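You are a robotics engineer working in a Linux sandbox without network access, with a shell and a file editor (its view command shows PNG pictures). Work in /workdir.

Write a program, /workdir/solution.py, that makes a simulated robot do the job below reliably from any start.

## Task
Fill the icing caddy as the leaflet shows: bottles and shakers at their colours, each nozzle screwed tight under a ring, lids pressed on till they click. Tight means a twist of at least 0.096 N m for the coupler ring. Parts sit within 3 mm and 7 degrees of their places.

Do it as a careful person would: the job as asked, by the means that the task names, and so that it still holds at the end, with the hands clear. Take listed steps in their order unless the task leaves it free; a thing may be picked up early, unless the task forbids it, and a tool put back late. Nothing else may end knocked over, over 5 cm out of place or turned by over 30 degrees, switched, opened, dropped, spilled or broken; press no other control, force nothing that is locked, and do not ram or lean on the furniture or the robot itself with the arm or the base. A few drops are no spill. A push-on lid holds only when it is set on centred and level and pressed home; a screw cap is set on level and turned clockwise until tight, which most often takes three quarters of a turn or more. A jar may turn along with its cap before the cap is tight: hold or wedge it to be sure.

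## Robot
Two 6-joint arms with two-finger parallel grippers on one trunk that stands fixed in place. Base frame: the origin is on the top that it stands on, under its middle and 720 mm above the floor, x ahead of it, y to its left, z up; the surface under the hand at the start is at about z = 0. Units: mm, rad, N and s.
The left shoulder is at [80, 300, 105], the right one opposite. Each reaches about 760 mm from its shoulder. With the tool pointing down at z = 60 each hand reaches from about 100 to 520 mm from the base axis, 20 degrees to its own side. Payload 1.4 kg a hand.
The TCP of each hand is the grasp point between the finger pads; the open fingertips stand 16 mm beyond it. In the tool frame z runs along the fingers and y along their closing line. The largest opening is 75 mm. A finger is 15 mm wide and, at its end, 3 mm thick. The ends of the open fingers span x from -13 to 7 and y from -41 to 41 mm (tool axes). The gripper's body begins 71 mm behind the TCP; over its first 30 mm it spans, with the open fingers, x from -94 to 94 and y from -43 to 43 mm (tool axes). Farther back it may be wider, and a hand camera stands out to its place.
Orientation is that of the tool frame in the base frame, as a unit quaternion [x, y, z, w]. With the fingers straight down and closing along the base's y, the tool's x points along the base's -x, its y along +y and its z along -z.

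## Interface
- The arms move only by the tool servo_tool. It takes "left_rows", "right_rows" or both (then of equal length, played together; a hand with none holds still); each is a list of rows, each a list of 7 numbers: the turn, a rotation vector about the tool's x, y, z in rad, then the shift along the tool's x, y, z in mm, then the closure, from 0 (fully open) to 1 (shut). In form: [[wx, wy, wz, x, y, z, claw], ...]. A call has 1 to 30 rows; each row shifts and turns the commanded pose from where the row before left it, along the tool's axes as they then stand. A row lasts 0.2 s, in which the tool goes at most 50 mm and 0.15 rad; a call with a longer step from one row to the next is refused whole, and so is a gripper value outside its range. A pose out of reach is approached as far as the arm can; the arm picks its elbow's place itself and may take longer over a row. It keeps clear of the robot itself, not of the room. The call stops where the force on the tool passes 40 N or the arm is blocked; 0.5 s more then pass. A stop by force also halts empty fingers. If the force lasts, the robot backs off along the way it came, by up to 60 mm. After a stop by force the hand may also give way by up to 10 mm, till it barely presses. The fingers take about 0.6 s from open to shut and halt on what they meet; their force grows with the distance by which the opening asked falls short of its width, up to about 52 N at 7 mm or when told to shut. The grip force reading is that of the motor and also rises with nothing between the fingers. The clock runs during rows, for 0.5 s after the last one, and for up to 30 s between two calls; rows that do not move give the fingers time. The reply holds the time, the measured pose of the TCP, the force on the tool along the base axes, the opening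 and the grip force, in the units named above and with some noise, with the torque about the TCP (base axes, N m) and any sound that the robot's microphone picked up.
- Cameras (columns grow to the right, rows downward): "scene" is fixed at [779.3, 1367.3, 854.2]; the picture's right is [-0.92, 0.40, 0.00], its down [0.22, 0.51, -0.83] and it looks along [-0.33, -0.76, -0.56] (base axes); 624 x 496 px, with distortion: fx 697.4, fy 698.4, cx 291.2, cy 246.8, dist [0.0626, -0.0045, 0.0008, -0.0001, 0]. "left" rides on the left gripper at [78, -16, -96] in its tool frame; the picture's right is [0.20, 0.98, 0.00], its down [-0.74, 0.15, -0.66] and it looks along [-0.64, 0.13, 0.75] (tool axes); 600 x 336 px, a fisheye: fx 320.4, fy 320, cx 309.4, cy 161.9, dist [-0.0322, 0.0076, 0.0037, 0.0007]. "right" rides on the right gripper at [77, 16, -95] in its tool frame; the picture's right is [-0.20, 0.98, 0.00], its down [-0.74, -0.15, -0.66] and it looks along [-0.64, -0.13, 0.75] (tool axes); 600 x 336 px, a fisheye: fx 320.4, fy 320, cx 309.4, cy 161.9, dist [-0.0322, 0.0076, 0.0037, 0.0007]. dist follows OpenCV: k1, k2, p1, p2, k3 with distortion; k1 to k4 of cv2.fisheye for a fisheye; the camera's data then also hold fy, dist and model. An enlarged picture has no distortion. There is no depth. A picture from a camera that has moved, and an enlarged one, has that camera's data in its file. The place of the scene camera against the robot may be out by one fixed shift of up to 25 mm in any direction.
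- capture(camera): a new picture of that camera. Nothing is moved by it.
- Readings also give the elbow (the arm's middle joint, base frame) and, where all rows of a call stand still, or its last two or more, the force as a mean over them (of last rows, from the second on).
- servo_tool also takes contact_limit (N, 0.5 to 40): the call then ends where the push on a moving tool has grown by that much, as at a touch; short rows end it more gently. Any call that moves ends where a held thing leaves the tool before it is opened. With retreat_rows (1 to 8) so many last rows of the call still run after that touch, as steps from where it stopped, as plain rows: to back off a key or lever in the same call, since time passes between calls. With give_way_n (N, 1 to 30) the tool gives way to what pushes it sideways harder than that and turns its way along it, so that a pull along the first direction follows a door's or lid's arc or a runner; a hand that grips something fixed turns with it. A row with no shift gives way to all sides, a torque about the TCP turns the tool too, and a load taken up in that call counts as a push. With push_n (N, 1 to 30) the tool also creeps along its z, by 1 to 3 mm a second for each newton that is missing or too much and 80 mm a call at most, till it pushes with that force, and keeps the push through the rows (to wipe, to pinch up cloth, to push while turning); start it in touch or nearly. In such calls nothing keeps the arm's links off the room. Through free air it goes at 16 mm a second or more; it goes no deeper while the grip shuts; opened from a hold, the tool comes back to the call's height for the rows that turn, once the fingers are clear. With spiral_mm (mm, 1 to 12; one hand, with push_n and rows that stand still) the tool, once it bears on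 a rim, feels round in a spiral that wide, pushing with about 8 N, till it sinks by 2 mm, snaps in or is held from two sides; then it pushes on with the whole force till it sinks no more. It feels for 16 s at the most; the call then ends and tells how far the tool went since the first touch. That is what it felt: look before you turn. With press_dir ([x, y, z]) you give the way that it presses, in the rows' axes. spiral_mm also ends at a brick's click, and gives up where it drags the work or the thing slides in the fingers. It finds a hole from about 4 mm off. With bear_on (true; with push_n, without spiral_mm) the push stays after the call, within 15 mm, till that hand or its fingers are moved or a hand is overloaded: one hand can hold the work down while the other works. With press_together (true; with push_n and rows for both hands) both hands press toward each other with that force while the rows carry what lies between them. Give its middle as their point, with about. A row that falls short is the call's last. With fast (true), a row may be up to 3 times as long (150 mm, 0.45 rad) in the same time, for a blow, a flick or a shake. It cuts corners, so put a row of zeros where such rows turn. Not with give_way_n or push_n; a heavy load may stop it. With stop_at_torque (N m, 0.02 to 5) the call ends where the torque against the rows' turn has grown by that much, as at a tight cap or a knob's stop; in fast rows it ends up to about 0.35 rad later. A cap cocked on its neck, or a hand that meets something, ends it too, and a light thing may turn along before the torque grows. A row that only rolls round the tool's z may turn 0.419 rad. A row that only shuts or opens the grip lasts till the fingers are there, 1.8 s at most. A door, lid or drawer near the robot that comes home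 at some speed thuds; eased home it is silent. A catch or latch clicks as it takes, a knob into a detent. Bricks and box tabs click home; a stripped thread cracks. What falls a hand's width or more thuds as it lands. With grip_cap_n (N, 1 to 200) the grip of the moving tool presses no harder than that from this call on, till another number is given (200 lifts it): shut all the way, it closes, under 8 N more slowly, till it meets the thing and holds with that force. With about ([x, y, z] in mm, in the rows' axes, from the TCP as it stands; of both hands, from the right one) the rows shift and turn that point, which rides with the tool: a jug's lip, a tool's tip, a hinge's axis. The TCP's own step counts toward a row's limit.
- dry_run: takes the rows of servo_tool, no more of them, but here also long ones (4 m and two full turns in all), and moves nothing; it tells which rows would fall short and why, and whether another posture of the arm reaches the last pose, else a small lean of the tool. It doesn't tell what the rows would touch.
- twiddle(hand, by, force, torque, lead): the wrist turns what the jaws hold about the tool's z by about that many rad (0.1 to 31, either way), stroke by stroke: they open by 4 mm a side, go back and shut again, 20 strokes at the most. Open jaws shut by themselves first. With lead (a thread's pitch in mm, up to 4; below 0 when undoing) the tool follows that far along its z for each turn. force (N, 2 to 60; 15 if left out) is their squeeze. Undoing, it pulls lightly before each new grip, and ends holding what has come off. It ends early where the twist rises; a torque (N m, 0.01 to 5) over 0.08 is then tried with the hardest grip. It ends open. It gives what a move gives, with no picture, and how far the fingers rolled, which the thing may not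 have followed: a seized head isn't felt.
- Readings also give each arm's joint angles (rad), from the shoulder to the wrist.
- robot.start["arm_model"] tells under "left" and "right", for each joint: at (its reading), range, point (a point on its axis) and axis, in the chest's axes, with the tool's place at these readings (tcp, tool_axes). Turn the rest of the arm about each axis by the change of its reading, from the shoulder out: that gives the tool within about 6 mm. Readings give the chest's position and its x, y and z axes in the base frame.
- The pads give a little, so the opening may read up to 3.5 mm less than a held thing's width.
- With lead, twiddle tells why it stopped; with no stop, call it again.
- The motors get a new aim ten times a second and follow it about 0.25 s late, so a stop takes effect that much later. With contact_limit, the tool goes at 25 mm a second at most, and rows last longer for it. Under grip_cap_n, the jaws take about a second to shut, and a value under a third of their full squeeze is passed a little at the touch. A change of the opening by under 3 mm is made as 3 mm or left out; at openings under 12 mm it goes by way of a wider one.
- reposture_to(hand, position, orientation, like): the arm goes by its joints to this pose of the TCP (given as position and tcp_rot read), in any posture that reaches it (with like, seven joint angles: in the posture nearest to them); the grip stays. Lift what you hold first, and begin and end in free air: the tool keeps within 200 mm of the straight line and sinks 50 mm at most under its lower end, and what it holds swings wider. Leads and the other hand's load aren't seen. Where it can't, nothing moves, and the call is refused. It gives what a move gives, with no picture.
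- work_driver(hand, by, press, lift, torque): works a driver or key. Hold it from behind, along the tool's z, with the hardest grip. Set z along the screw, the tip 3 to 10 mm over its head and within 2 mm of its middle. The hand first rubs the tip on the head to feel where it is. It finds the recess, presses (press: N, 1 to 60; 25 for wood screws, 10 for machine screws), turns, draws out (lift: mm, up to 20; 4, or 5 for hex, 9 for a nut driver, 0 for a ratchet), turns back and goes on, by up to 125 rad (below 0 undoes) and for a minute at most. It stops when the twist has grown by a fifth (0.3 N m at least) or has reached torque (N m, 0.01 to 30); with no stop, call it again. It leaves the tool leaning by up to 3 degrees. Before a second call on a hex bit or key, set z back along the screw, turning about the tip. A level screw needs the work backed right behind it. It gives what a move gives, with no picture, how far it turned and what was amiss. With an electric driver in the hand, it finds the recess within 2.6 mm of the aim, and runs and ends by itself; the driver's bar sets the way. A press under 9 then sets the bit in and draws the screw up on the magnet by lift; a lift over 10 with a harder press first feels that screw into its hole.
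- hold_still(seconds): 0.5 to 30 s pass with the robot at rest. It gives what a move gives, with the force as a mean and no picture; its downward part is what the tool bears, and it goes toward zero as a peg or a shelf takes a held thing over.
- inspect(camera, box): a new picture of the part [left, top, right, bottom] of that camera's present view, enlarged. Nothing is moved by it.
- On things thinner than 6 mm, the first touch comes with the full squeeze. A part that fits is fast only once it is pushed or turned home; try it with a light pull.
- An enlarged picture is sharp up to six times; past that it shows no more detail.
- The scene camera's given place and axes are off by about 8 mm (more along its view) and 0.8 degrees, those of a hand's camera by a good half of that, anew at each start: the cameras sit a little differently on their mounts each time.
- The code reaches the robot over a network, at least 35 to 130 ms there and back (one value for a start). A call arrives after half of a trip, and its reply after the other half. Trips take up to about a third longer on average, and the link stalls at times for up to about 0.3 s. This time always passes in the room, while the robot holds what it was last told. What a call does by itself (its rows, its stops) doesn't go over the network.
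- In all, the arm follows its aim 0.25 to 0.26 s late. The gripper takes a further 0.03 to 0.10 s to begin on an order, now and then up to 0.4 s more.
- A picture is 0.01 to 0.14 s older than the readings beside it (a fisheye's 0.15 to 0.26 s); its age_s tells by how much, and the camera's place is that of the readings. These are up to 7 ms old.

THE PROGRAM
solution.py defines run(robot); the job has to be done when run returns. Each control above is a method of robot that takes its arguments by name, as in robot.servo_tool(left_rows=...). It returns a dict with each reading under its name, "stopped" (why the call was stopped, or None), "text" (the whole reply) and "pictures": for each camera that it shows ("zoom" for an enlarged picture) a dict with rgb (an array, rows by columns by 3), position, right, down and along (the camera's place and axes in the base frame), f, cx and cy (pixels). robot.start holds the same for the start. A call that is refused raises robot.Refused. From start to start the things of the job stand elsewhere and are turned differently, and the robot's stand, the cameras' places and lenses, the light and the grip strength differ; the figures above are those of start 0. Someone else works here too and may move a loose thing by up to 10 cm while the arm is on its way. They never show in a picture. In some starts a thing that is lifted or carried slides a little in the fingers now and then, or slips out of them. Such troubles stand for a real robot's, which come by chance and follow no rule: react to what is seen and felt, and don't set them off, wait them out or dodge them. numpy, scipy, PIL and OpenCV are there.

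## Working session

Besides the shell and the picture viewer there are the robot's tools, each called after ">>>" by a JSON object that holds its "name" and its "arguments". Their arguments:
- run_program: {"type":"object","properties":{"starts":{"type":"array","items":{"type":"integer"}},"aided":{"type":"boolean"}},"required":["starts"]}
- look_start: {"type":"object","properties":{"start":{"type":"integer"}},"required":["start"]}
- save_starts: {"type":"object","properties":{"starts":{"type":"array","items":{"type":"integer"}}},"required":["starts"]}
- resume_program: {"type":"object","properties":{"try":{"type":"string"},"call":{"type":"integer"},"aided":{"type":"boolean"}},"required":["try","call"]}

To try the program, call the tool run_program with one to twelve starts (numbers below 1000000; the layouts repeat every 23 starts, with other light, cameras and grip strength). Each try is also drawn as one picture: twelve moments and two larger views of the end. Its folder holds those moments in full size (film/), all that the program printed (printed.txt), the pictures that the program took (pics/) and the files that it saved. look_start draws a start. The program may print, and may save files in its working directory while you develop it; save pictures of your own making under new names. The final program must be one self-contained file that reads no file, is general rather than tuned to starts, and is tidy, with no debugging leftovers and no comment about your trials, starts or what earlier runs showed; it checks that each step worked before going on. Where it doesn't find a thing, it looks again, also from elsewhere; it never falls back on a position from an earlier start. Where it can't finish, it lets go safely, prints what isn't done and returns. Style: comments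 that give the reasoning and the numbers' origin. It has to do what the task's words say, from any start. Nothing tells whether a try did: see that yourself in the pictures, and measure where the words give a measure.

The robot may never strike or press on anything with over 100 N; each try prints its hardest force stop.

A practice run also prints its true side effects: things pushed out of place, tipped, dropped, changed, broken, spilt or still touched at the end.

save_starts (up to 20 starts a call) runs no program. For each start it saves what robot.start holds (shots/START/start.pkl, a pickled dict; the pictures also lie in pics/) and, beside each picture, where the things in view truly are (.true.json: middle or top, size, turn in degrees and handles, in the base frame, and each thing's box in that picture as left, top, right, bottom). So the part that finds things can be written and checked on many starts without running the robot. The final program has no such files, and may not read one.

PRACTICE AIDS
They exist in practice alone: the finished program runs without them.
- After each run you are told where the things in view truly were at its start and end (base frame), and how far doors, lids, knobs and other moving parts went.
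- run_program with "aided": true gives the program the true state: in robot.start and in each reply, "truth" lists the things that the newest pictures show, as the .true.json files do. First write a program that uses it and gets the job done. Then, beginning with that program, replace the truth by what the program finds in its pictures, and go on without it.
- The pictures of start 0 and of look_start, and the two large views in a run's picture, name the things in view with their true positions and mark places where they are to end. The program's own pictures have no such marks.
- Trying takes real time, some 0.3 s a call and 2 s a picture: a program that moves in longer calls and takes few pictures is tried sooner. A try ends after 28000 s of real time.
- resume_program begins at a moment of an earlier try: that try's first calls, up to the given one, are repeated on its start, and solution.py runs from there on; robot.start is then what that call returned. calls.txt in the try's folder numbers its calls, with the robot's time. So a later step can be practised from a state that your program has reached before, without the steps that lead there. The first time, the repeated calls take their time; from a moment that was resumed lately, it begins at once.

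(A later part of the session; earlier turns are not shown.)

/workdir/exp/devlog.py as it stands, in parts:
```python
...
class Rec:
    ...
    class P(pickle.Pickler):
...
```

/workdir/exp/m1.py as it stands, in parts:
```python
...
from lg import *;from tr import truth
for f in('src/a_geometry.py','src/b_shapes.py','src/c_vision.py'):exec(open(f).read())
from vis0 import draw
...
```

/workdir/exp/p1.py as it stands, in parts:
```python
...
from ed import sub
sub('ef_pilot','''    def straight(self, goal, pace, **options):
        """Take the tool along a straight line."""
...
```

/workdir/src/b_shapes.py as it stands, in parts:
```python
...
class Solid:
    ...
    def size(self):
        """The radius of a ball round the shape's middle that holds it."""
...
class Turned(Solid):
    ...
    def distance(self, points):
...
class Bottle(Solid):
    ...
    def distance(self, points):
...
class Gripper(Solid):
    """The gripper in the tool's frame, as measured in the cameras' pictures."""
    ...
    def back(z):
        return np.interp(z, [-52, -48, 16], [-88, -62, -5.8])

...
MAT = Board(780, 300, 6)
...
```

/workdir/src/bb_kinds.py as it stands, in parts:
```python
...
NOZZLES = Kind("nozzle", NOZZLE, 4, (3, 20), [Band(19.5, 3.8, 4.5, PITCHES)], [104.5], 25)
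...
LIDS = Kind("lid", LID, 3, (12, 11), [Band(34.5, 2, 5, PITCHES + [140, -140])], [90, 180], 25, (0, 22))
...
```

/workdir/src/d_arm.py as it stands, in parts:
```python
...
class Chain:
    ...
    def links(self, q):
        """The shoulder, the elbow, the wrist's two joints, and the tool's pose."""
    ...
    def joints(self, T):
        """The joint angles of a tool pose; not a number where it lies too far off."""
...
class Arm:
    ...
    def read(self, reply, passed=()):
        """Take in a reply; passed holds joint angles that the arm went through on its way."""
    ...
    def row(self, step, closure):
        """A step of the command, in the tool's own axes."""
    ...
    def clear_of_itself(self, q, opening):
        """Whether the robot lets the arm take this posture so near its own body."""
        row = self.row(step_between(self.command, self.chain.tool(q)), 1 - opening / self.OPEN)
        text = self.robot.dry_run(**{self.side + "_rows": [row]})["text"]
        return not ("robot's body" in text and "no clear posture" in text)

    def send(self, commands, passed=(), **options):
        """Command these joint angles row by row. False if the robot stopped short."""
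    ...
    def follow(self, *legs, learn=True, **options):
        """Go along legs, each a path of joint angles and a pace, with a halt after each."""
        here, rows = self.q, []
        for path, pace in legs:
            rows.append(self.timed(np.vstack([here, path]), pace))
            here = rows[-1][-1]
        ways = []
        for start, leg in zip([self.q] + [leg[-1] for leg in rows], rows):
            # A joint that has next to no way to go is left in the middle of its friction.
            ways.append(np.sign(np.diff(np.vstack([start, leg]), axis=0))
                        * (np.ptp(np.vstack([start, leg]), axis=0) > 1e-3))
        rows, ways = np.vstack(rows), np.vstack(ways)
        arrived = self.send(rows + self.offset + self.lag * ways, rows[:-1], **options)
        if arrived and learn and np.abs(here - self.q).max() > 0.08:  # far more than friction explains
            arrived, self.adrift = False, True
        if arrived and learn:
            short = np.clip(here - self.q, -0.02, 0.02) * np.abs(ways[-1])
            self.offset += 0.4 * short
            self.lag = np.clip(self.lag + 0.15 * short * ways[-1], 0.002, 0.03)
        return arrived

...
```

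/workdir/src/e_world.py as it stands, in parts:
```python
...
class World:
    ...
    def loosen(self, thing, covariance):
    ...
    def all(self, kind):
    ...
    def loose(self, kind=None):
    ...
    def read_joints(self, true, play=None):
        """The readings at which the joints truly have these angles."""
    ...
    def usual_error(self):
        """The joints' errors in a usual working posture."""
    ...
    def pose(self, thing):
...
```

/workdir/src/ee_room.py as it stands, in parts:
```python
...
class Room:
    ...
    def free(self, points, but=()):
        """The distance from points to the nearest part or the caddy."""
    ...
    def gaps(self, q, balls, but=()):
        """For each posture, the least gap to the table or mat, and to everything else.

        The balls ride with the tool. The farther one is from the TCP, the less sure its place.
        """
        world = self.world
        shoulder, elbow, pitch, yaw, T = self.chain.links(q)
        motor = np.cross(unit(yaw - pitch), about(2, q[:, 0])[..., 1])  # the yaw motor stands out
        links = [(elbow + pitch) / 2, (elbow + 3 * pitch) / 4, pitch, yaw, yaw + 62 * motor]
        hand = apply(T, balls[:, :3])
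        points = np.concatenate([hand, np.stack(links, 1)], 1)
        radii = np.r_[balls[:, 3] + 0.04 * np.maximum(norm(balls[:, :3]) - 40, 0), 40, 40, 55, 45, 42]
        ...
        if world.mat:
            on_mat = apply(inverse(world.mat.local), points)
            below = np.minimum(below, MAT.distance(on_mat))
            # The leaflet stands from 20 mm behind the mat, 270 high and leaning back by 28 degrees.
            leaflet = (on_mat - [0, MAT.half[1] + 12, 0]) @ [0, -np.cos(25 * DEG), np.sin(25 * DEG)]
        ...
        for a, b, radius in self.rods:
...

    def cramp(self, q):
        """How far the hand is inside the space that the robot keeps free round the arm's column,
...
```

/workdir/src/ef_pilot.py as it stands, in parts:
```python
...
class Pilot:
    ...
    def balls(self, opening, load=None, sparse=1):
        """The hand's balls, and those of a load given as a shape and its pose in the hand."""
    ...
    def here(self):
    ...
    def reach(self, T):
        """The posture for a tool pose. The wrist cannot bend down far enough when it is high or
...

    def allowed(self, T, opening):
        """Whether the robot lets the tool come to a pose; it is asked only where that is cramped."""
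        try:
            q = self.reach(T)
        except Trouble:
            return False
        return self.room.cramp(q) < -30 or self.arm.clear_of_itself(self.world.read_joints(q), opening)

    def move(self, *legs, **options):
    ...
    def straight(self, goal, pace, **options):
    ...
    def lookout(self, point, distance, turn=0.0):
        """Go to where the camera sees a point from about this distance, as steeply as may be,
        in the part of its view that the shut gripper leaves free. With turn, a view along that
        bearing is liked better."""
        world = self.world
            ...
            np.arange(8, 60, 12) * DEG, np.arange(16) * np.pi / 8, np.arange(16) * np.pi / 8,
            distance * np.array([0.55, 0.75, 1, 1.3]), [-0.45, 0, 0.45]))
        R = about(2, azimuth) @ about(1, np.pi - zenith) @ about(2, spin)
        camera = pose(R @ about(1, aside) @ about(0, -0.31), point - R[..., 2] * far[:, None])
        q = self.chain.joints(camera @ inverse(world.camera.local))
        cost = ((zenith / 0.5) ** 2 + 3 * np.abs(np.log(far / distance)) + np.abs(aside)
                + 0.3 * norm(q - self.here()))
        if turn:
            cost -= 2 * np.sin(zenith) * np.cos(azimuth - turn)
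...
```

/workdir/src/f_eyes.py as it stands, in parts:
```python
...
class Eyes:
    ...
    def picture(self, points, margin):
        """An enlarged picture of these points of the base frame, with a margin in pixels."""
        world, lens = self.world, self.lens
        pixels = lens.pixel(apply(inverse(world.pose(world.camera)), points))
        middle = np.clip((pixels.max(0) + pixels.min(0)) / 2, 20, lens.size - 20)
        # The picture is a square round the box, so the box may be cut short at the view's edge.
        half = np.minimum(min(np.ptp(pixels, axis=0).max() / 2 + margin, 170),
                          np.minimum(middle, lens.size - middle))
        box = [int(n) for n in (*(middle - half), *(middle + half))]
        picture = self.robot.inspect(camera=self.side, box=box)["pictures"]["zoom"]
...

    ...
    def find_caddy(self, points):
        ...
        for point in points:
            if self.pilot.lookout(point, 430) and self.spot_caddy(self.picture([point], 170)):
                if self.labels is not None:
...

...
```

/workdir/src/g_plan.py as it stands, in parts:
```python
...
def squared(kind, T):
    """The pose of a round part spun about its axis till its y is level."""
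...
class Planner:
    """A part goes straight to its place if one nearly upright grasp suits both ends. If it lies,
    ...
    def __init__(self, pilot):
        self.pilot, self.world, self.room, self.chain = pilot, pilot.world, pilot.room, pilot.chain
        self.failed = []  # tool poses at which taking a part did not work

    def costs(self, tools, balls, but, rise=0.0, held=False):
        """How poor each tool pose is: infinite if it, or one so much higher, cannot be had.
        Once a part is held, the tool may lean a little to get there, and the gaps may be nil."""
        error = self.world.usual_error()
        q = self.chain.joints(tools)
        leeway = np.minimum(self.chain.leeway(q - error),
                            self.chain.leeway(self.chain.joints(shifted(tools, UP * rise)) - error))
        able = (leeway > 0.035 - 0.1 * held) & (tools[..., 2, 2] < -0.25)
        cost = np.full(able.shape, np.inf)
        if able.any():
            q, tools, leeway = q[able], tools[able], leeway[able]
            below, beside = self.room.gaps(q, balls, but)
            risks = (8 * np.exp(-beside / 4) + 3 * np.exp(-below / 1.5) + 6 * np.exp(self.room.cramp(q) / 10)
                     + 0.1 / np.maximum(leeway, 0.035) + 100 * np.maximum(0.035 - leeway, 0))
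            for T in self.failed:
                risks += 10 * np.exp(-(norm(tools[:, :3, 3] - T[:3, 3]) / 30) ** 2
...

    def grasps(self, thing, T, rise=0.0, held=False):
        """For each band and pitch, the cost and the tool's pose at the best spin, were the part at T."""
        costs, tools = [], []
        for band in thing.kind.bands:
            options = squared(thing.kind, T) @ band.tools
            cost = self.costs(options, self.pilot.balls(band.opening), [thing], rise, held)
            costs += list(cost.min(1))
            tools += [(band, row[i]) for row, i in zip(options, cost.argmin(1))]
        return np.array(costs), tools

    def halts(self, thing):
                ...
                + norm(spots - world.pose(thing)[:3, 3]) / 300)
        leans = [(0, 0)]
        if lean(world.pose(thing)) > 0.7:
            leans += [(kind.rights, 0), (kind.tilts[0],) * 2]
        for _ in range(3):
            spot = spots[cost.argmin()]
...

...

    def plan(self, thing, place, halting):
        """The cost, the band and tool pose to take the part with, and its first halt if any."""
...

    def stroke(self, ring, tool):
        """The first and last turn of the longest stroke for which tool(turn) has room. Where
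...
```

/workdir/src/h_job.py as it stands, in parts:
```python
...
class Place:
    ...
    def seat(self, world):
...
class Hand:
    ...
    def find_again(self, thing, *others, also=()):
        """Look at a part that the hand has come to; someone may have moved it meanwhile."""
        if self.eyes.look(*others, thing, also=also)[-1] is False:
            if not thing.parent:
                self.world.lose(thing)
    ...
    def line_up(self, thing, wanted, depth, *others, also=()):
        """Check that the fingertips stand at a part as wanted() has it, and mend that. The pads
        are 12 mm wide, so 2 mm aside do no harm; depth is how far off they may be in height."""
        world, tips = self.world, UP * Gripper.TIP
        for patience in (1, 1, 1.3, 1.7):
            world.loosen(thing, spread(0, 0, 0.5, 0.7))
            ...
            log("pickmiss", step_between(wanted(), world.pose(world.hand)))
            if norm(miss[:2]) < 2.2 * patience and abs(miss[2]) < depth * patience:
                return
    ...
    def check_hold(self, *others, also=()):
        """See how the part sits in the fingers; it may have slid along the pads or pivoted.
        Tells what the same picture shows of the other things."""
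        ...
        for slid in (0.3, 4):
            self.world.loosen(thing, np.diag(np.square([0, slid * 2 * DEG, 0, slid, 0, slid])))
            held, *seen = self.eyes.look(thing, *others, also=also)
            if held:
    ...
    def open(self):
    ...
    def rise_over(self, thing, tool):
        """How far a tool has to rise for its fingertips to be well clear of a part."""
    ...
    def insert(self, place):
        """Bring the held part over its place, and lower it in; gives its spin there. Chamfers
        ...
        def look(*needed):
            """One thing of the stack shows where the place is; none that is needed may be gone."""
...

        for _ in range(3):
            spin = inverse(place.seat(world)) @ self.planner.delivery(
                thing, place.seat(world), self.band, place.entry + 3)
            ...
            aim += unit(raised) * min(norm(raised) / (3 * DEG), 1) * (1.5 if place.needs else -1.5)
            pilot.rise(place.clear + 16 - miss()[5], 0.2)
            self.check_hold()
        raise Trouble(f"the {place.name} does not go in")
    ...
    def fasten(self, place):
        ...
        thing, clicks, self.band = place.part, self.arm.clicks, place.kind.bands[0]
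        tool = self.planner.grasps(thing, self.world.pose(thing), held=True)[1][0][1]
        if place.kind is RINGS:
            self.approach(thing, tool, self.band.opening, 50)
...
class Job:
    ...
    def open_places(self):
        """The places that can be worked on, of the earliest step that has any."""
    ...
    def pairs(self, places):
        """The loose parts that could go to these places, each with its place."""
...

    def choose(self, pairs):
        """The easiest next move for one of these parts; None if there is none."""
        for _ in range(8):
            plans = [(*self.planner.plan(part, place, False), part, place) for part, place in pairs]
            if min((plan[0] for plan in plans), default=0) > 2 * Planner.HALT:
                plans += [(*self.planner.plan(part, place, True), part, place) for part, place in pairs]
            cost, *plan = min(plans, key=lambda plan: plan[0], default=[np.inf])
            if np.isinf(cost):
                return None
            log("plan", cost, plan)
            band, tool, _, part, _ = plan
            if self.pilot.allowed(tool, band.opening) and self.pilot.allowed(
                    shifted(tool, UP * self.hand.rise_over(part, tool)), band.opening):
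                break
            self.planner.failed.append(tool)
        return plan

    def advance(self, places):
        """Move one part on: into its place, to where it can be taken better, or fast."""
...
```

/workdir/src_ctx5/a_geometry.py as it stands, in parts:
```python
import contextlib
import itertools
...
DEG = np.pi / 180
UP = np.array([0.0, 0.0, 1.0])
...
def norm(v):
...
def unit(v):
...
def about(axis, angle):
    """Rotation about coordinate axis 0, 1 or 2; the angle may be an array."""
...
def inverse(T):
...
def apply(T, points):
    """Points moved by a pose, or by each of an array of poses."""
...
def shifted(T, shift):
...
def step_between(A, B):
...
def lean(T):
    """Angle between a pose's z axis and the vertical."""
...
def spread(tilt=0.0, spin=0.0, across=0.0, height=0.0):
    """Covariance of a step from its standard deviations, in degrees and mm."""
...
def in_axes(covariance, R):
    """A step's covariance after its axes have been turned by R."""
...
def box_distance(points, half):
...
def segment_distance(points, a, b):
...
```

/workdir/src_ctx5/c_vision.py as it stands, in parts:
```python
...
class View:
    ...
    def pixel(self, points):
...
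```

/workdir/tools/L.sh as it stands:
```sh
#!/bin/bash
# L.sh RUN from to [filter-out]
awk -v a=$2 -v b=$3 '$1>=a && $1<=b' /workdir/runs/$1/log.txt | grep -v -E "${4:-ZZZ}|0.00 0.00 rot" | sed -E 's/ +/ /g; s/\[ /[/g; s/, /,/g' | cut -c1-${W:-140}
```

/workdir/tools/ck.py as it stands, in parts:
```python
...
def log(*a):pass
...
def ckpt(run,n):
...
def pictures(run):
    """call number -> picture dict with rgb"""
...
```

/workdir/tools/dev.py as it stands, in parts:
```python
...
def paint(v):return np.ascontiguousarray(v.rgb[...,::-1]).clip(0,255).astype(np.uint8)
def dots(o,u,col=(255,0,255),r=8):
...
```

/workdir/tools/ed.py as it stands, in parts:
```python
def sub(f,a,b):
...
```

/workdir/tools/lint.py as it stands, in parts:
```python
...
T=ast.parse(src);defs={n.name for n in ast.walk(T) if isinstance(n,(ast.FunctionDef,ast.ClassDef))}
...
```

```bash
cd /workdir; cat > exp/r6.py <<'E'
exec(open('/workdir/tools/ck.py').read())
for s,run,n in(('left','025_start8',787),('right','025_start7',238)):
    j=ckpt(run,n);W=j.world;lens=j.eyes.lens
    o=paint(lens);G=Gripper(0)
    x,y,z=np.meshgrid(np.arange(-95,8,1.),np.arange(-45,46,1.),np.arange(-100,17,1.));P=np.c_[x.ravel(),y.ravel(),z.ravel()];P=P[np.abs(G.distance(P))<.6]
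    c=apply(inverse(W.camera.local),P);c=c[c[:,2]>5];dots(o,lens.pixel(c),r=4)
    cv2.imwrite(f'v/{s}.png',o)
R,pic=pictures('025_start8');print(pic(790)['rgb'].shape,R[790][1],pic(787)['rgb'].shape,R[787][1],pic(748)['rgb'].shape,R[748][1])
E
export OPENBLAS_NUM_THREADS=1; timeout 100 python3 exp/r6.py; python3 tools/mont.py v/a.png 2 1 v/left.png v/right.png
```

```text
(600, 600, 3) {'camera': 'left', 'box': [169, 0, 448, 120]} (600, 600, 3) {'camera': 'left', 'box': [219, 0, 406, 144]} (600, 600, 3) {'camera': 'left', 'box': [256, 72, 374, 191]}
```

View /workdir/v/a.png

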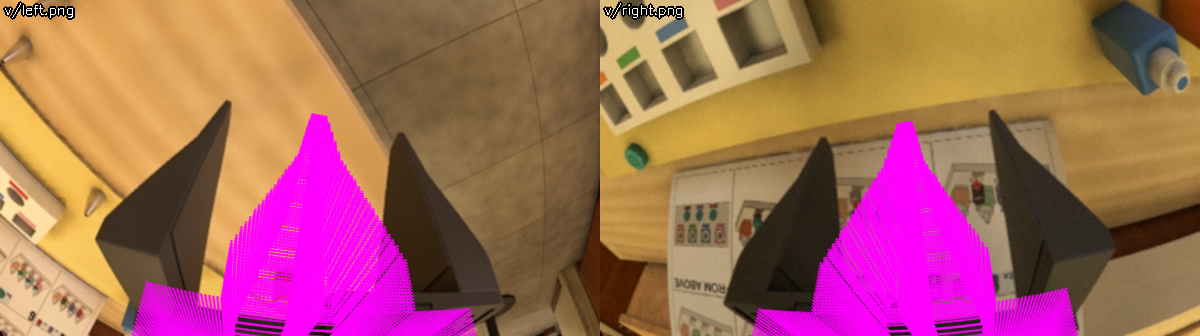

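```bash
cd /workdir; W=175 tools/L.sh 025_start0 890 914 'fit (ring|nozzle|bottle|Caddy)'| tail -24; echo; W=175 tools/L.sh 025_start3 675 697 'fit (ring|nozzle|bottle|Caddy)'| tail -24
```

```text
902 fit shaker 0.74 0.86 rot [0.5 -0.2 -0.1] xyz [0.2 -0.1 0.2]
902 placed [True,True] rot [0.6 0. -95. ] xyz [0.1 -0.2 -0.1]
902 CHECKPOINT 902
902 colours [0.17]
902 colours [0.17]
902 PLAN red shaker 5.5 at [556. 482. 5.9] lean 0 w 32 q [0.2,1.02,0.72,1.35,-0.23,1.87] tilt 14 halt None
902 route 24 18.99
903 move [-1. -3. -9. -4. 8. -9.] t 1328.2 F [-1.7,-0.2,0.1] M [-0.03,0.0,0.03] open 44.4 gf 0.0 
904 fit shaker 0.79 1.00 rot [0. 0.1 0.1] xyz [0. 1. -0.5]
905 move [-1. -13. 33. 9. -2. 4.] t 1329.7 F [0.5,0.2,0.9] M [-0.03,0.02,-0.02] open 44.4 gf 0.0 
906 move [-2. 20. -18. 7. 5. -9.] t 1331.3 F [5.4,0.5,0.3] M [0.01,0.03,-0.01] open 44.4 gf 0.0 
907 fit shaker 0.76 1.00 rot [0. 1.3 -1.2] xyz [-1.9 0.3 -1.8]
907 pickmiss rot [-0.2 0.2 0.2] xyz [3.1 -0.7 -5.2]
908 move [-2. 11. -12. 3. -3. 2.] t 1333.4 F [4.0,1.0,0.2] M [0.0,0.0,0.0] open 44.4 gf 0.0 
909 fit shaker 0.77 1.00 rot [-0.1 0.3 0.1] xyz [-1.4 -0.1 -0.3]
909 pickmiss rot [0.2 -0.2 -0.1] xyz [2.6 -0.1 -0.8]
910 move [-1. -7. -8. 7. -1. -4.] t 1335.5 F [1.0,-0.4,0.1] M [0.0,0.04,0.09] open 44.4 gf 0.0 
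911 fit shaker 0.76 1.00 rot [-0.1 0.2 0. ] xyz [0.1 -0.5 0.7]
911 pickmiss rot [0.2 -0.7 0.1] xyz [0.5 -0.5 6.5]
912 move [-0. 3. 8. -8. 0. 2.] t 1337.7 F [3.3,0.9,-0.1] M [0.01,0.02,0.01] open 44.4 gf 0.1 
913 fit shaker 0.74 1.00 rot [-0. 0.1 0.2] xyz [0.1 0.8 -0.3]
913 pickmiss rot [-0.1 0.1 -0.1] xyz [0.2 -0.3 -3.7]
914 move [3. 4. -3. 1. 8. 2.] t 1339.8 F [4.6,0.4,0.5] M [0.0,0.04,0.01] open 44.4 gf 0.1 
914 TROUBLE the fingers cannot be brought to a shaker

684 move [1. -2. 2. -4. 2. 1.] t 1085.1 F [-0.4,0.9,-1.3] M [0.02,-0.02,-0.01] open 46.1 gf 0.2 
685 placed [None,True,True] rot [-0.2 0.5 -100. ] xyz [0.1 -0.2 0.3]
685 CHECKPOINT 685
685 colours [0.48,0.07,0.28,0.25,0.39,0.06,0.22,0.36,0.07]
685 colours [0.48,0.07,0.28,0.25,0.39,0.06,0.22,0.36,0.07]
685 PLAN red shaker 5.2 at [468.2 621. -0. ] lean 0 w 32 q [0.55,0.99,0.72,1.39,-0.12,1.9] tilt 7 halt None
685 route 33 19.88
686 move [-0. -6. -5. -1. 7. -8.] t 1091.6 F [-3.2,-1.7,0.0] M [0.01,-0.04,-0.01] open 43.2 gf 0.1 
687 fit shaker 0.80 1.00 rot [0.4 0.1 -0.3] xyz [0. -1.8 -1.1]
688 move [-4. -3. -5. 7. 2. 5.] t 1093.1 F [-4.1,-2.5,-0.7] M [0.02,-0.04,-0.01] open 43.2 gf 0.0 
689 move [-1. 12. 8. -2. 2. -5.] t 1094.9 F [4.4,2.1,0.2] M [0.01,0.04,-0.01] open 43.2 gf 0.0 
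690 fit shaker 0.71 1.00 rot [0.1 -1.5 2.7] xyz [-1. 0.5 -1.8]
690 pickmiss rot [-0.6 0.8 0. ] xyz [-0.2 -1.3 -8.4]
691 move [0. 8. 0. -0. 3. -0.] t 1097.2 F [2.8,2.1,0.0] M [0.05,0.02,0.01] open 43.2 gf 0.1 
692 fit shaker 0.71 1.00 rot [0.1 -0.7 0.8] xyz [-0.6 -0.7 1.5]
692 pickmiss rot [-0.2 0.2 -0.1] xyz [0. -0.2 -1.8]
693 move [1. 7. -11. 7. 2. 2.] t 1099.3 F [3.6,2.4,0.2] M [0.0,0.03,0.01] open 43.2 gf 0.1 
694 fit shaker 0.72 1.00 rot [0.1 -0. 0.8] xyz [1.9 1.4 -1.4]
694 pickmiss rot [-0.3 0.2 -0. ] xyz [-0.4 0.1 -2.1]
695 move [2. -0. -5. 5. 0. 2.] t 1101.4 F [3.0,1.7,1.3] M [-0.01,0.02,0.03] open 43.2 gf 0.1 
696 fit shaker 0.71 1.00 rot [0. -0.1 -0.1] xyz [-1.3 -0.6 1. ]
696 pickmiss rot [0.2 -0.4 -0. ] xyz [0.9 1.2 2.8]
697 move [1. -9. 23. -10. -1. 3.] t 1103.6 F [2.5,1.9,-0.4] M [-0.02,0.01,0.02] open 43.2 gf 0.0 
697 TROUBLE the fingers cannot be brought to a shaker
```

```bash
cd /workdir; cp -r src src_ctx6; cat > /tmp/e.py <<'E'
import sys;sys.path.insert(0,'/workdir/tools')
from ed import sub
sub('a_geometry','''import contextlib''','''import contextlib''')
sub('b_shapes','''        return np.interp(z, [-52, -48, 16], [-88, -62, -5.8])''','''        return np.interp(z, [-52, -40, 16], [-88, -65, -5.8])''')
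sub('d_arm','''        text = self.robot.dry_run(**{self.side + "_rows": [row]})["text"]
        return not ("robot's body" in text and "no clear posture" in text)''','''        return "no clear posture" not in self.robot.dry_run(**{self.side + "_rows": [row]})["text"]''')
sub('d_arm','''        arrived = self.send(rows + self.offset + self.lag * ways, rows[:-1], **options)
        if arrived and learn and np.abs(here - self.q).max() > 0.08:  # far more than friction explains
            arrived, self.adrift = False, True
''','''        commands = rows + self.offset + self.lag * ways
        # The soft arm sways on for about a second, and for two with its elbow nearly straight.
        rest = [commands[-1]] * (8 if here[2] < 0.9 else 3)
        arrived = self.send(np.vstack([commands, *rest]), rows[:-1], **options)
        miss = step_between(self.tool, self.chain.tool(here))
        if arrived and learn and (norm(miss[3:]) > 25 or norm(miss[:3]) > 0.12):  # twice friction's lag
            arrived, self.adrift = False, True
''')
sub('ee_room','''            below = np.minimum(below, MAT.distance(on_mat))
''','''            # The mat is taken as 8 mm larger all round, as its edges are not known any better.
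            below = np.minimum(below, box_distance(on_mat - UP * MAT.half, MAT.half + [8, 8, 0]))
''')
sub('ef_pilot','''    def allowed(self, T, opening):
        """Whether the robot lets the tool come to a pose; it is asked only where that is cramped."""
        try:
            q = self.reach(T)
        except Trouble:
            return False
        return self.room.cramp(q) < -30 or self.arm.clear_of_itself(self.world.read_joints(q), opening)
''','''    def allowed(self, T, opening, margin):
        """Whether the robot lets the tool come to a pose, or one so much nearer the arm's column.
        It is asked only where that is cramped."""
        try:
            q = self.reach(shifted(T, margin * unit((self.chain.base - T[:3, 3]) * [1, 1, 0])))
        except Trouble:
            return False
        return self.room.cramp(q) < -45 or self.arm.clear_of_itself(self.world.read_joints(q), opening)
''')
sub('ef_pilot','''        in the part of its view that the shut gripper leaves free. With turn, a view along that
        bearing is liked better."""''','''        in the middle of a half of its view; the shut gripper stands between the halves. With
        turn, a view along that bearing is liked better."""''')
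sub('ef_pilot','''[-0.45, 0, 0.45]))''','''[-0.48, 0.48]))''')
sub('ef_pilot','''about(0, -0.31)''','''about(0, -0.1)''')
sub('ef_pilot','''        cost = ((zenith / 0.5) ** 2 + 3 * np.abs(np.log(far / distance)) + np.abs(aside)
                + 0.3 * norm(q - self.here()))
''','''        cost = (zenith / 0.5) ** 2 + 3 * np.abs(np.log(far / distance)) + 0.3 * norm(q - self.here())
''')
sub('f_eyes','''        middle = np.clip((pixels.max(0) + pixels.min(0)) / 2, 20, lens.size - 20)
        # The picture is a square round the box, so the box may be cut short at the view's edge.
        half = np.minimum(min(np.ptp(pixels, axis=0).max() / 2 + margin, 170),
                          np.minimum(middle, lens.size - middle))
''','''        pixels = np.clip(pixels, 0, lens.size)
        half = np.clip(np.ptp(pixels, axis=0).max() / 2 + margin, 40, lens.size.min() / 2)
        middle = np.clip((pixels.max(0) + pixels.min(0)) / 2, half, lens.size - half)
''')
sub('f_eyes','''"""An enlarged picture of these points of the base frame, with a margin in pixels."""''','''"""An enlarged, square picture of these points of the base frame, with a margin in pixels."""''')
sub('f_eyes','''self.picture([point], 170)''','''self.picture([point], 168)''')
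sub('g_plan','''    def costs(self, tools, balls, but, rise=0.0, held=False):
        """How poor each tool pose is: infinite if it, or one so much higher, cannot be had.
        Once a part is held, the tool may lean a little to get there, and the gaps may be nil."""
''','''    def costs(self, poses, balls, but, rise=0.0, held=False, lift=0.0):
        """How poor each tool pose is: infinite if it, or one so much higher, cannot be had.
        Once a part is held, the tool may lean a little to get there, and the gaps may be nil.
        Poses that would touch the table or the mat are raised, by lift at most."""
''')
sub('g_plan','''        q = self.chain.joints(tools)
        leeway = np.minimum(self.chain.leeway(q - error),
                            self.chain.leeway(self.chain.joints(shifted(tools, UP * rise)) - error))
        able = (leeway > 0.035 - 0.1 * held) & (tools[..., 2, 2] < -0.25)''','''        q = self.chain.joints(poses)
        leeway = np.minimum(self.chain.leeway(q - error),
                            self.chain.leeway(self.chain.joints(shifted(poses, UP * rise)) - error))
        able = (leeway > 0.035 - 0.1 * held) & (poses[..., 2, 2] < -0.25)''')
sub('g_plan','''            q, tools, leeway = q[able], tools[able], leeway[able]
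            below, beside = self.room.gaps(q, balls, but)
            risks = (8 * np.exp(-beside / 4) + 3 * np.exp(-below / 1.5) + 6 * np.exp(self.room.cramp(q) / 10)
                     + 0.1 / np.maximum(leeway, 0.035) + 100 * np.maximum(0.035 - leeway, 0))
''','''            q, tools, leeway = q[able], poses[able], leeway[able]
            below, beside = self.room.gaps(q, balls, but)
            raised = np.clip(1.2 - below, 0, lift)
            poses[able, 2, 3] += raised
            below += raised
            risks = (8 * np.exp(-beside / 4) + 3 * np.exp(-below / 1.5) + 6 * np.exp(self.room.cramp(q) / 10)
                     + raised / 2 + 0.1 / np.maximum(leeway, 0.035) + 100 * np.maximum(0.035 - leeway, 0))
''')
sub('g_plan','''        """For each band and pitch, the cost and the tool's pose at the best spin, were the part at T."""
        costs, tools = [], []
        for band in thing.kind.bands:
            options = squared(thing.kind, T) @ band.tools
            cost = self.costs(options, self.pilot.balls(band.opening), [thing], rise, held)
            costs += list(cost.min(1))
            tools += [(band, row[i]) for row, i in zip(options, cost.argmin(1))]
        return np.array(costs), tools
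''','''        """For each band and pitch: the band, and the tool's poses and their costs at every spin,
        were the part at T. One that stands may be gripped 5 mm higher than usual, one that lies 2."""
        rows, lift = [], 0 if held else 5 if lean(T) < 0.7 else 2
        for band in thing.kind.bands:
            tools = squared(thing.kind, T) @ band.tools
            costs = self.costs(tools, self.pilot.balls(band.opening), [thing], rise, held, lift)
            rows += zip(itertools.repeat(band), tools, costs)
        return rows

    def least(self, thing, T, rise=0.0):
        """The cost of the best spin for each band and pitch."""
        return np.array([costs.min() for _, _, costs in self.grasps(thing, T, rise)])
''')
sub('g_plan','''        leans = [(0, 0)]
        if lean(world.pose(thing)) > 0.7:
            leans += [(kind.rights, 0), (kind.tilts[0],) * 2]
''','''        leans = [(0, 0)] + [(kind.rights, 0)] * int(lean(world.pose(thing)) > 0.1)
        if lean(world.pose(thing)) > 0.7:
            leans.append((kind.tilts[0],) * 2)
''')
s=open('/workdir/src/g_plan.py').read()
a=s.index('    def plan(self, thing, place, halting):');b=s.index('    def stroke(')
s=s[:a]+'''    def plans(self, thing, place, halting):
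        """Every way to take a part: the cost to the end, the band, the tool's pose, the first halt."""
        kind = thing.kind
        pitches = np.abs(np.concatenate([band.pitches for band in kind.bands]))
        first = np.arange(len(pitches)) < len(kind.bands[0].pitches)
        last = self.least(thing, place.seat(self.world), place.entry + 3)
        # A lid that is held askew pivots in the fingers when it is pressed.
        last = np.where(first & (pitches < (8 if kind is LIDS else 15) * DEG), last + 3 * pitches, np.inf)
        after, stops = last, [None] * len(last)
        if halting:
            halts = list(self.halts(thing))
            put, take = (np.array([self.least(thing, T) for T in poses]) for poses in zip(*halts))
            onward = (take + last).min(1)  # the cost from each halt to the end
            for _ in range(2):
                onward = np.minimum(onward, (take + (put + onward[:, None]).min(0)).min(1) + self.HALT)
            total = put + onward[:, None] + self.HALT
            after, stops = total.min(0), [halts[i][0] for i in total.argmin(0)]
        rows = zip(self.grasps(thing, self.world.pose(thing)), after, stops)
        return [(cost + rest, band, tool, stop) for (band, tools, costs), rest, stop in rows
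                for tool, cost in zip(tools, costs) if np.isfinite(cost + rest)]

'''+s[b:]
open('/workdir/src/g_plan.py','w').write(s)
s=open('/workdir/src/h_job.py').read()
a=s.index('    def choose(self, pairs):');b=s.index('    def advance(')
s=s[:a]+'''    def choose(self, pairs):
        """The easiest next move for one of these parts; None if there is none. Near the robot's
        own body a grasp with 5 mm to spare is sought first."""
        plans = []
        for halting, most, margins in ((False, 2 * Planner.HALT, [5]), (True, np.inf, [5, 0])):
            plans += [(*plan, *pair) for pair in pairs for plan in self.planner.plans(*pair, halting)]
            plans.sort(key=lambda plan: plan[0])
            for margin, (cost, *plan) in itertools.product(margins, plans[:50]):
                band, tool, _, part, _ = plan
                if cost < most and all(self.pilot.allowed(shifted(tool, UP * rise), band.opening, margin)
                                       for rise in (0, self.hand.rise_over(part, tool))):
                    log("plan", cost, plan)
                    return plan
        return None

'''+s[b:]
open('/workdir/src/h_job.py','w').write(s)
sub('h_job','''        tool = self.planner.grasps(thing, self.world.pose(thing), held=True)[1][0][1]
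''','''        _, tools, costs = self.planner.grasps(thing, self.world.pose(thing), held=True)[0]
        tool = tools[costs.argmin()]
''')
sub('h_job','''        if self.eyes.look(*others, thing, also=also)[-1] is False:
''','''        if all(self.eyes.look(*others, thing, also=also)[-1] is False for _ in range(2)):
''')
sub('h_job','''        are 12 mm wide, so 2 mm aside do no harm; depth is how far off they may be in height."""
        world, tips = self.world, UP * Gripper.TIP
''','''        are 12 mm wide, so 2 mm aside do no harm; depth is how much too low they may be. A part
        that stands can well be gripped a little higher."""
        world, tips = self.world, UP * Gripper.TIP
        height = 3 if lean(world.pose(thing)) < 0.7 else 1.5
''')
sub('h_job','''abs(miss[2]) < depth * patience:''','''-depth < miss[2] / patience < height:''')
sub('h_job','''        """See how the part sits in the fingers; it may have slid along the pads or pivoted.''','''        """See how the part sits in the fingers; it may have slid along the pads, pivoted or spun.''')
sub('h_job','''            self.world.loosen(thing, np.diag(np.square([0, slid * 2 * DEG, 0, slid, 0, slid])))
''','''            spun = in_axes(spread(spin=3 * slid), thing.local[:3, :3])
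            self.world.loosen(thing, spun + np.diag(np.square([0, slid * 2 * DEG, 0, slid, 0, slid])))
''')
sub('h_job','''        for _ in range(3):
            spin = inverse''','''        for attempt in range(3):
            spin = inverse''')
sub('h_job','''            pilot.rise(place.clear + 16 - miss()[5], 0.2)
''','''            if attempt:  # it may be the hand that meets something, so it is turned next time
                self.planner.failed.append(tool(0))
            pilot.rise(place.clear + 16 - miss()[5], 0.2)
''')
sub('g_plan','''tool poses at which taking a part did not work''','''tool poses at which taking or placing a part did not work''')
E
python3 /tmp/e.py && python3 tools/build.py exp/devlog.py exp/main.py && python3 tools/lint.py
cat > exp/r7.py <<'E'
exec(open('/workdir/tools/ck.py').read())
def show(run,n):
    j=ckpt(run,n);W=j.world;P=j.planner;P.failed=[]
    for p in j.places:p.attempts=0
    pl=j.open_places()
    for part,place in j.pairs(pl):
        t=time.process_time();ps=sorted(P.plans(part,place,False)+P.plans(part,place,True),key=lambda p:p[0]);print(run,place.name,part.local[:3,3],lean(part.local)/DEG,len(ps),time.process_time()-t)
        for c,b,tool,h in ps[:8]:
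            q=W.chain.joints(tool);print('   %.1f'%c,q,'tilt',180-int(lean(tool)/DEG),'cramp %.0f'%j.room.cramp(q),'tip',apply(tool,UP*16),None if h is None else int(lean(h)/DEG))
show('025_start8',787);show('025_start7',221)
E
timeout 200 python3 exp/r7.py; grep -E 'PLAN noz|TROUBLE|found noz' runs/025_start2/log.txt | cut -c1-150
```

```text
attr? P copy 1304
unused ['__getattr__', 'given', 'persistent_id', 'persistent_load']
025_start8 lid of the brown shaker [183.5   11.16   2.74] 3.044368277516953 208 0.399812696
   4.2 [-1.26  0.28  1.91  0.93  0.05  1.07] tilt 4 cramp -77 tip [183.23  10.87   7.56] None
   4.3 [-1.24  0.32  1.86  0.94  0.05  0.83] tilt 4 cramp -77 tip [183.33  10.8    7.91] None
   4.3 [-1.32  0.34  1.85  0.99 -0.05  1.02] tilt 4 cramp -72 tip [183.68  11.34   7.6 ] None
   4.4 [-1.22  0.34  1.83  0.95  0.05  0.6 ] tilt 4 cramp -77 tip [183.46  10.75   8.2 ] None
   4.4 [-1.2   0.23  1.96  0.88  0.16  1.13] tilt 11 cramp -81 tip [182.84  10.47   8.4 ] None
   4.4 [-1.29  0.4   1.77  1.03 -0.04  0.79] tilt 5 cramp -74 tip [183.66  11.36   7.96] None
   4.5 [-1.28  0.24  1.96  0.92  0.05  1.32] tilt 4 cramp -77 tip [183.15  10.98   7.9 ] None
   4.5 [-1.19  0.36  1.8   0.96  0.05  0.36] tilt 4 cramp -78 tip [183.59  10.73   8.42] None
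025_start7 nozzle of the orange bottle [ 140.28 -317.08    0.  ] 0.04389138794652258 22 0.2919029149999999
   20.9 [-0.74  0.16  2.41  1.18 -0.16  0.26] tilt 36 cramp -1 tip [ 139.19 -315.21   10.54] 0
   21.3 [-0.63 -0.27  2.56  1.1  -0.08  0.4 ] tilt 15 cramp 9 tip [ 139.98 -316.56    8.62] None
   21.5 [-0.71  0.02  2.46  1.14 -0.14  0.3 ] tilt 29 cramp 2 tip [ 139.45 -315.64    9.94] 0
   22.8 [-0.55  0.06  2.42  1.16 -0.1   0.21] tilt 29 cramp 1 tip [ 139.1  -315.91    9.94] 0
   23.6 [-0.67 -0.13  2.51  1.12 -0.11  0.35] tilt 22 cramp 5 tip [ 139.71 -316.09    9.29] 0
   27.4 [-0.53 -0.08  2.48  1.12 -0.08  0.24] tilt 22 cramp 7 tip [ 139.47 -316.28    9.29] 0
   27.8 [-0.63 -0.27  2.56  1.1  -0.08  0.4 ] tilt 15 cramp 9 tip [ 139.98 -316.56    8.62] 0
   28.6 [-0.91  0.11  2.46  1.16 -0.21  0.34] tilt 36 cramp 8 tip [ 139.72 -314.99   10.54] 0
33 found nozzle [ 133.8 -468.2   18.2] 19 0.65 [75. 59. 31.]
34 found nozzle [ 215.1 -522.8   22. ] 0 0.69 [76. 60. 25.]
60 found nozzle [ 135.1 -337.7   18.4] 19 0.58 [76. 59. 29.]
239 found nozzle [ 109.1 -574.     8.3] 104 0.46 [65. 58. 49.]
332 PLAN nozzle of the pink bottle 2.9 at [ 140.9 -468.7    4. ] lean 19 w 19.5 q [-1.24, -0.28, 2.46, 0.85, -0.29, -0.96] tilt 20 halt None
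352 PLAN nozzle of the blue bottle 3.2 at [ 216.3 -523.8    6.1] lean 0 w 19.5 q [-1.12, 0.1, 2.14, 0.92, 0.02, 1.46] tilt 1 halt None
375 PLAN nozzle of the green bottle 12.2 at [ 124.  -577.8   12.2] lean 104 w 19.5 q [-1.88, 0.15, 2.34, 0.69, -0.57, 1.5] tilt 35 halt (array([365. ,
392 PLAN nozzle of the green bottle 2.9 at [362.3 -96.7   6.1] lean 0 w 19.5 q [0.58, 0.6, 1.47, 1.09, -0.01, 0.07] tilt 1 halt None
426 TROUBLE no nozzle is to be found within reach
432 found nozzle [ 136.7 -335.8   18.3] 20 0.64 [76. 59. 27.]
432 TROUBLE no nozzle is to be found within reach
736 TROUBLE the brown shaker does not go in
789 TROUBLE the brown shaker does not go in
876 TROUBLE a lid is no longer where it was
```

```bash
cd /workdir; ls runs/025_start2/ck | sort -n | tr '\n' ' '; sed -i "s/^show('025_start8',787).*/show('025_start2',int(sys.argv[1]))/" exp/r7.py; n=$(ls runs/025_start2/ck | sort -n | awk -F. '$1<=426{n=$1}END{print n}'); timeout 200 python3 exp/r7.py $n; W=170 tools/L.sh 025_start2 866 880 'fit (ring|nozzle|bottle)'
```

```text
239.pkl 262.pkl 287.pkl 310.pkl 332.pkl 352.pkl 375.pkl 392.pkl 426.pkl 429.pkl 434.pkl 508.pkl 580.pkl 654.pkl 673.pkl 698.pkl 748.pkl 801.pkl 822.pkl 852.pkl 874.pkl 879.pkl 898.pkl 025_start2 nozzle of the orange bottle [ 141.19 -336.34    4.06] 20.0035950226825 0 2.314553679
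866 move [1. -3. -14. 19. 0. 0.] t 1310.5 F [1.8,-1.6,5.1] M [0.05,0.02,0.01] open 32.8 gf 51.2 
867 fit lid 0.88 0.90 rot [-0.2 0.1 0. ] xyz [0. 0.1 -0.1]
867 pushed rot [-0.1 -0. 0.2] xyz [0.7 -0.6 -0.1]
868 reply t 1311.9 F [0.1,0.3,10.4] M [0.06,0.01,-0.01] open 32.8 gf 51.3 
869 reply t 1313.1 F [0.9,-0.5,15.4] M [0.03,0.04,-0.02] open 32.8 gf 51.4 
870 reply t 1314.3 F [0.5,-0.2,20.6] M [0.13,-0.03,0.02] open 32.8 gf 51.6 heard: snap
873 move [2. -12. 6. -4. -1. 5.] t 1318.2 F [-1.2,-0.2,-0.5] M [-0.05,-0.02,0.01] open 46.8 gf 0.1 
874 fit Caddy 0.59 0.25 rot [-0.1 -0.1 -0.1] xyz [-1.2 0.6 0.1]
874 fit lid 0.84 1.00 rot [0.5 0.2 0. ] xyz [0. -0.5 0. ]
874 placed [True,None,True] rot [-0.6 -0.1 -135. ] xyz [-0.2 -0.2 0.7]
874 CHECKPOINT 874
874 PLAN lid of the brown shaker 10.1 at [297.5 90.3 17.2] lean 92 w 34.5 q [0.72,0.79,1.32,1.08,-0.52,1.51] tilt 30 halt (array([248.2,-35.7,13.3]),25)
874 route 29 22.13
875 move [-4. -8. 7. 3. -2. -6.] t 1326.8 F [0.2,-0.7,0.6] M [-0.03,-0.02,0.04] open 46.8 gf 0.0 
876 fit lid 0.20 1.00 rot [-0.3 0.3 -1.2] xyz [1.3 -2.6 0.9]
876 fit lid 0.20 1.00 rot [-0.4 -0.2 0.2] xyz [1.4 -2.6 2.1]
876 TROUBLE a lid is no longer where it was
877 move [-4. 8. -12. 8. 1. -2.] t 1328.8 F [-1.2,-0.2,-1.5] M [-0.02,-0.03,-0.04] open 46.8 gf 0.0 
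877 route 29 52.13
878 move [2. -10. -15. 3. -0. -4.] t 1333.7 F [-0.4,-0.5,0.9] M [-0.04,-0.03,0.04] open 0.0 gf 40.4 
879 fit Caddy 0.87 0.65 rot [-0. -0.1 0.1] xyz [-0.3 0.2 0.3]
879 fit shaker 0.73 0.83 rot [0.3 -0.3 -0. ] xyz [0.3 -0.2 1.4]
879 fit lid 0.74 1.00 rot [-0. 0.1 0. ] xyz [-0.1 -0.4 0.7]
879 fit lid 0.72 1.00 rot [0.2 0.1 0. ] xyz [0.2 -0.1 1.6]
879 CHECKPOINT 879
879 PLAN lid of the brown shaker 11.0 at [391.2 -745.9 5.9] lean 0 w 34.5 q [-0.95,0.91,0.95,0.82,-0.12,-0.26] tilt 29 halt (array([370.3,-92.5,6. ]),0)
879 route 18 19.62
880 move [-1. 2. 17. 1. 3. 10.] t 1339.5 F [0.6,-0.2,0.9] M [0.03,0.0,0.0] open 46.8 gf 0.0 
```

```bash
cd /workdir; cat > exp/r8.py <<'E'
exec(open('/workdir/tools/ck.py').read())
j=ckpt('025_start2',426);W=j.world;P=j.planner;P.failed=[]
part=W.loose(NOZZLES)[0];T=W.pose(part);print(T,apply(inverse(W.mat.local),T[:3,3]))
print([(t.kind.name,t.local[:3,3]) for t in W.loose() if norm(t.local[:3,3]-T[:3,3])<150])
band=NOZZLES.bands[0];tools=squared(NOZZLES,T)@band.tools
q=W.chain.joints(tools);lee=W.chain.leeway(q-W.usual_error());ok=(lee>0.035)&(tools[...,2,2]<-.25)
b,s=j.room.gaps(q[ok],j.pilot.balls(band.opening),[part]);c=j.room.cramp(q[ok]);I=np.argwhere(ok)
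for k in np.argsort(c)[:40]:
    i,m=I[k];t=tools[i,m]
    if b[k]>-14:print('pitch %d spin %d'%(band.pitches[i]/DEG,m*15),'tilt',180-int(lean(t)/DEG),'ytilt %.0f'%(t[2,1]/DEG),'below %.1f beside %.1f cramp %.0f'%(b[k],s[k],c[k]),q[i,m])
print([ (round(b.pitches[i]/DEG),c.min().round(1)) for i,(b,t,c) in enumerate(P.grasps(part,T)) if np.isfinite(c.min())])
E
timeout 200 python3 exp/r8.py
```

```text
[[   0.94    0.02   -0.34  141.19]
 [  -0.02    1.     -0.   -336.34]
 [   0.34    0.01    0.94    4.06]
 [   0.      0.      0.      1.  ]] [ -42.96 -155.9     4.07]
[('shaker', array([ 178.43, -264.  ,    5.97])), ('nozzle', array([ 141.19, -336.34,    4.06]))]
pitch 63 spin 150 tilt 47 ytilt 10 below -12.4 beside -22.7 cramp -17 [-0.54  0.44  2.23  1.29 -0.08 -0.15]
pitch 63 spin 165 tilt 44 ytilt 5 below -5.9 beside -42.3 cramp -16 [-0.35  0.4   2.25  1.28  0.02 -0.13]
pitch 63 spin 180 tilt 43 ytilt 0 below -4.2 beside -22.8 cramp -12 [-0.15  0.37  2.28  1.26  0.11 -0.11]
pitch 56 spin 150 tilt 40 ytilt 10 below -5.5 beside -11.4 cramp -10 [-0.55  0.31  2.29  1.24 -0.08 -0.15]
pitch 56 spin 135 tilt 44 ytilt 14 below -7.8 beside -12.0 cramp -10 [-0.74  0.36  2.28  1.25 -0.17 -0.15]
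pitch 56 spin 165 tilt 37 ytilt 5 below 0.7 beside -23.1 cramp -9 [-0.36  0.27  2.3   1.23  0.01 -0.14]
pitch 63 spin 195 tilt 44 ytilt -5 below -5.9 beside 0.1 cramp -7 [ 0.05  0.36  2.32  1.23  0.21 -0.09]
pitch 56 spin 180 tilt 36 ytilt 0 below 1.6 beside -7.9 cramp -6 [-0.16  0.24  2.33  1.21  0.1  -0.13]
pitch 49 spin 150 tilt 33 ytilt 10 below 0.6 beside -2.1 cramp -3 [-0.57  0.18  2.34  1.2  -0.09 -0.15]
[]
```

```bash
cd /workdir; cat >> exp/r8.py <<'E'
print('---')
for but in([part],W.loose()):
  b,s=j.room.gaps(q[ok],j.pilot.balls(band.opening),but)
  for k in np.argsort(c):
    i,m=I[k];t=tools[i,m]
    if b[k]>-7 and s[k]>-6 and c[k]<25:print('pitch %d spin %d'%(band.pitches[i]/DEG,m*15),'tilt',180-int(lean(t)/DEG),'ytilt %.0f'%(t[2,1]/DEG),'below %.1f beside %.1f cramp %.0f'%(b[k],s[k],c[k]),q[i,m])
  print()
k=[k for k in range(len(I)) if round(band.pitches[I[k][0]]/DEG)==49 and I[k][1]==9][0];t=tools[tuple(I[k])]
B=j.pilot.balls(band.opening);P_=apply(t,B[:,:3]);sh,el,*_=W.chain.links(q[tuple(I[k])])
rad=B[:,3]+0.04*np.maximum(norm(B[:,:3])-40,0)
for a,b_,r in j.room.rods[:5]:d=segment_distance(P_,a,b_)-r-rad;print(a,b_,r,d.min(),B[d.argmin()])
d=segment_distance(P_,sh,el)-30-B[:,3];print('own',d.min(),B[d.argmin()])
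E
timeout 200 python3 exp/r8.py | sed -n '/---/,$p'
```

```text
---
pitch 63 spin 195 tilt 44 ytilt -5 below -5.9 beside 0.1 cramp -7 [ 0.05  0.36  2.32  1.23  0.21 -0.09]
pitch 49 spin 150 tilt 33 ytilt 10 below 0.6 beside -2.1 cramp -3 [-0.57  0.18  2.34  1.2  -0.09 -0.15]
pitch 49 spin 135 tilt 37 ytilt 14 below -1.2 beside -0.1 cramp -2 [-0.76  0.23  2.34  1.21 -0.18 -0.14]
pitch 56 spin 195 tilt 37 ytilt -5 below 0.7 beside -5.8 cramp -1 [ 0.04  0.22  2.37  1.19  0.2  -0.12]
pitch 49 spin 120 tilt 42 ytilt 17 below -4.7 beside 1.3 cramp 1 [-0.95  0.28  2.35  1.21 -0.26 -0.13]
pitch 42 spin 120 tilt 36 ytilt 17 below 1.6 beside -5.6 cramp 10 [-0.97  0.14  2.41  1.17 -0.26 -0.11]
pitch 42 spin 105 tilt 41 ytilt 19 below -2.6 beside -2.8 cramp 14 [-1.16  0.19  2.43  1.16 -0.33 -0.09]

pitch 63 spin 195 tilt 44 ytilt -5 below -5.9 beside 1.4 cramp -7 [ 0.05  0.36  2.32  1.23  0.21 -0.09]
pitch 49 spin 150 tilt 33 ytilt 10 below 0.6 beside -2.1 cramp -3 [-0.57  0.18  2.34  1.2  -0.09 -0.15]
pitch 49 spin 135 tilt 37 ytilt 14 below -1.2 beside -0.1 cramp -2 [-0.76  0.23  2.34  1.21 -0.18 -0.14]
pitch 56 spin 195 tilt 37 ytilt -5 below 0.7 beside -5.8 cramp -1 [ 0.04  0.22  2.37  1.19  0.2  -0.12]
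pitch 49 spin 120 tilt 42 ytilt 17 below -4.7 beside 1.3 cramp 1 [-0.95  0.28  2.35  1.21 -0.26 -0.13]
pitch 42 spin 120 tilt 36 ytilt 17 below 1.6 beside -5.6 cramp 10 [-0.97  0.14  2.41  1.17 -0.26 -0.11]
pitch 42 spin 105 tilt 41 ytilt 19 below -2.6 beside -2.8 cramp 14 [-1.16  0.19  2.43  1.16 -0.33 -0.09]

[ -0.  -0. -40.] [ 0.  0. 25.] 47 301.92428207286105 [ 6.9 18.3 16.   0. ]
[ 0.  0. 25.] [ 0.  0. 70.] 38 310.9720736086498 [ 6.9 18.3 16.   0. ]
[ 0.  0. 70.] [-165    0  600] 22 328.8650791096769 [ 81.67  17.86 -94.56  16.  ]
[  60. -300.    0.] [  60. -300.  105.] 36 31.75855241192478 [ 81.67  17.86 -94.56  16.  ]
[  60. -300.   95.] [  60. -300.  105.] 52 15.758552411924779 [ 81.67  17.86 -94.56  16.  ]
own -0.07325088731302287 [ 81.67  17.86 -94.56  16.  ]
```

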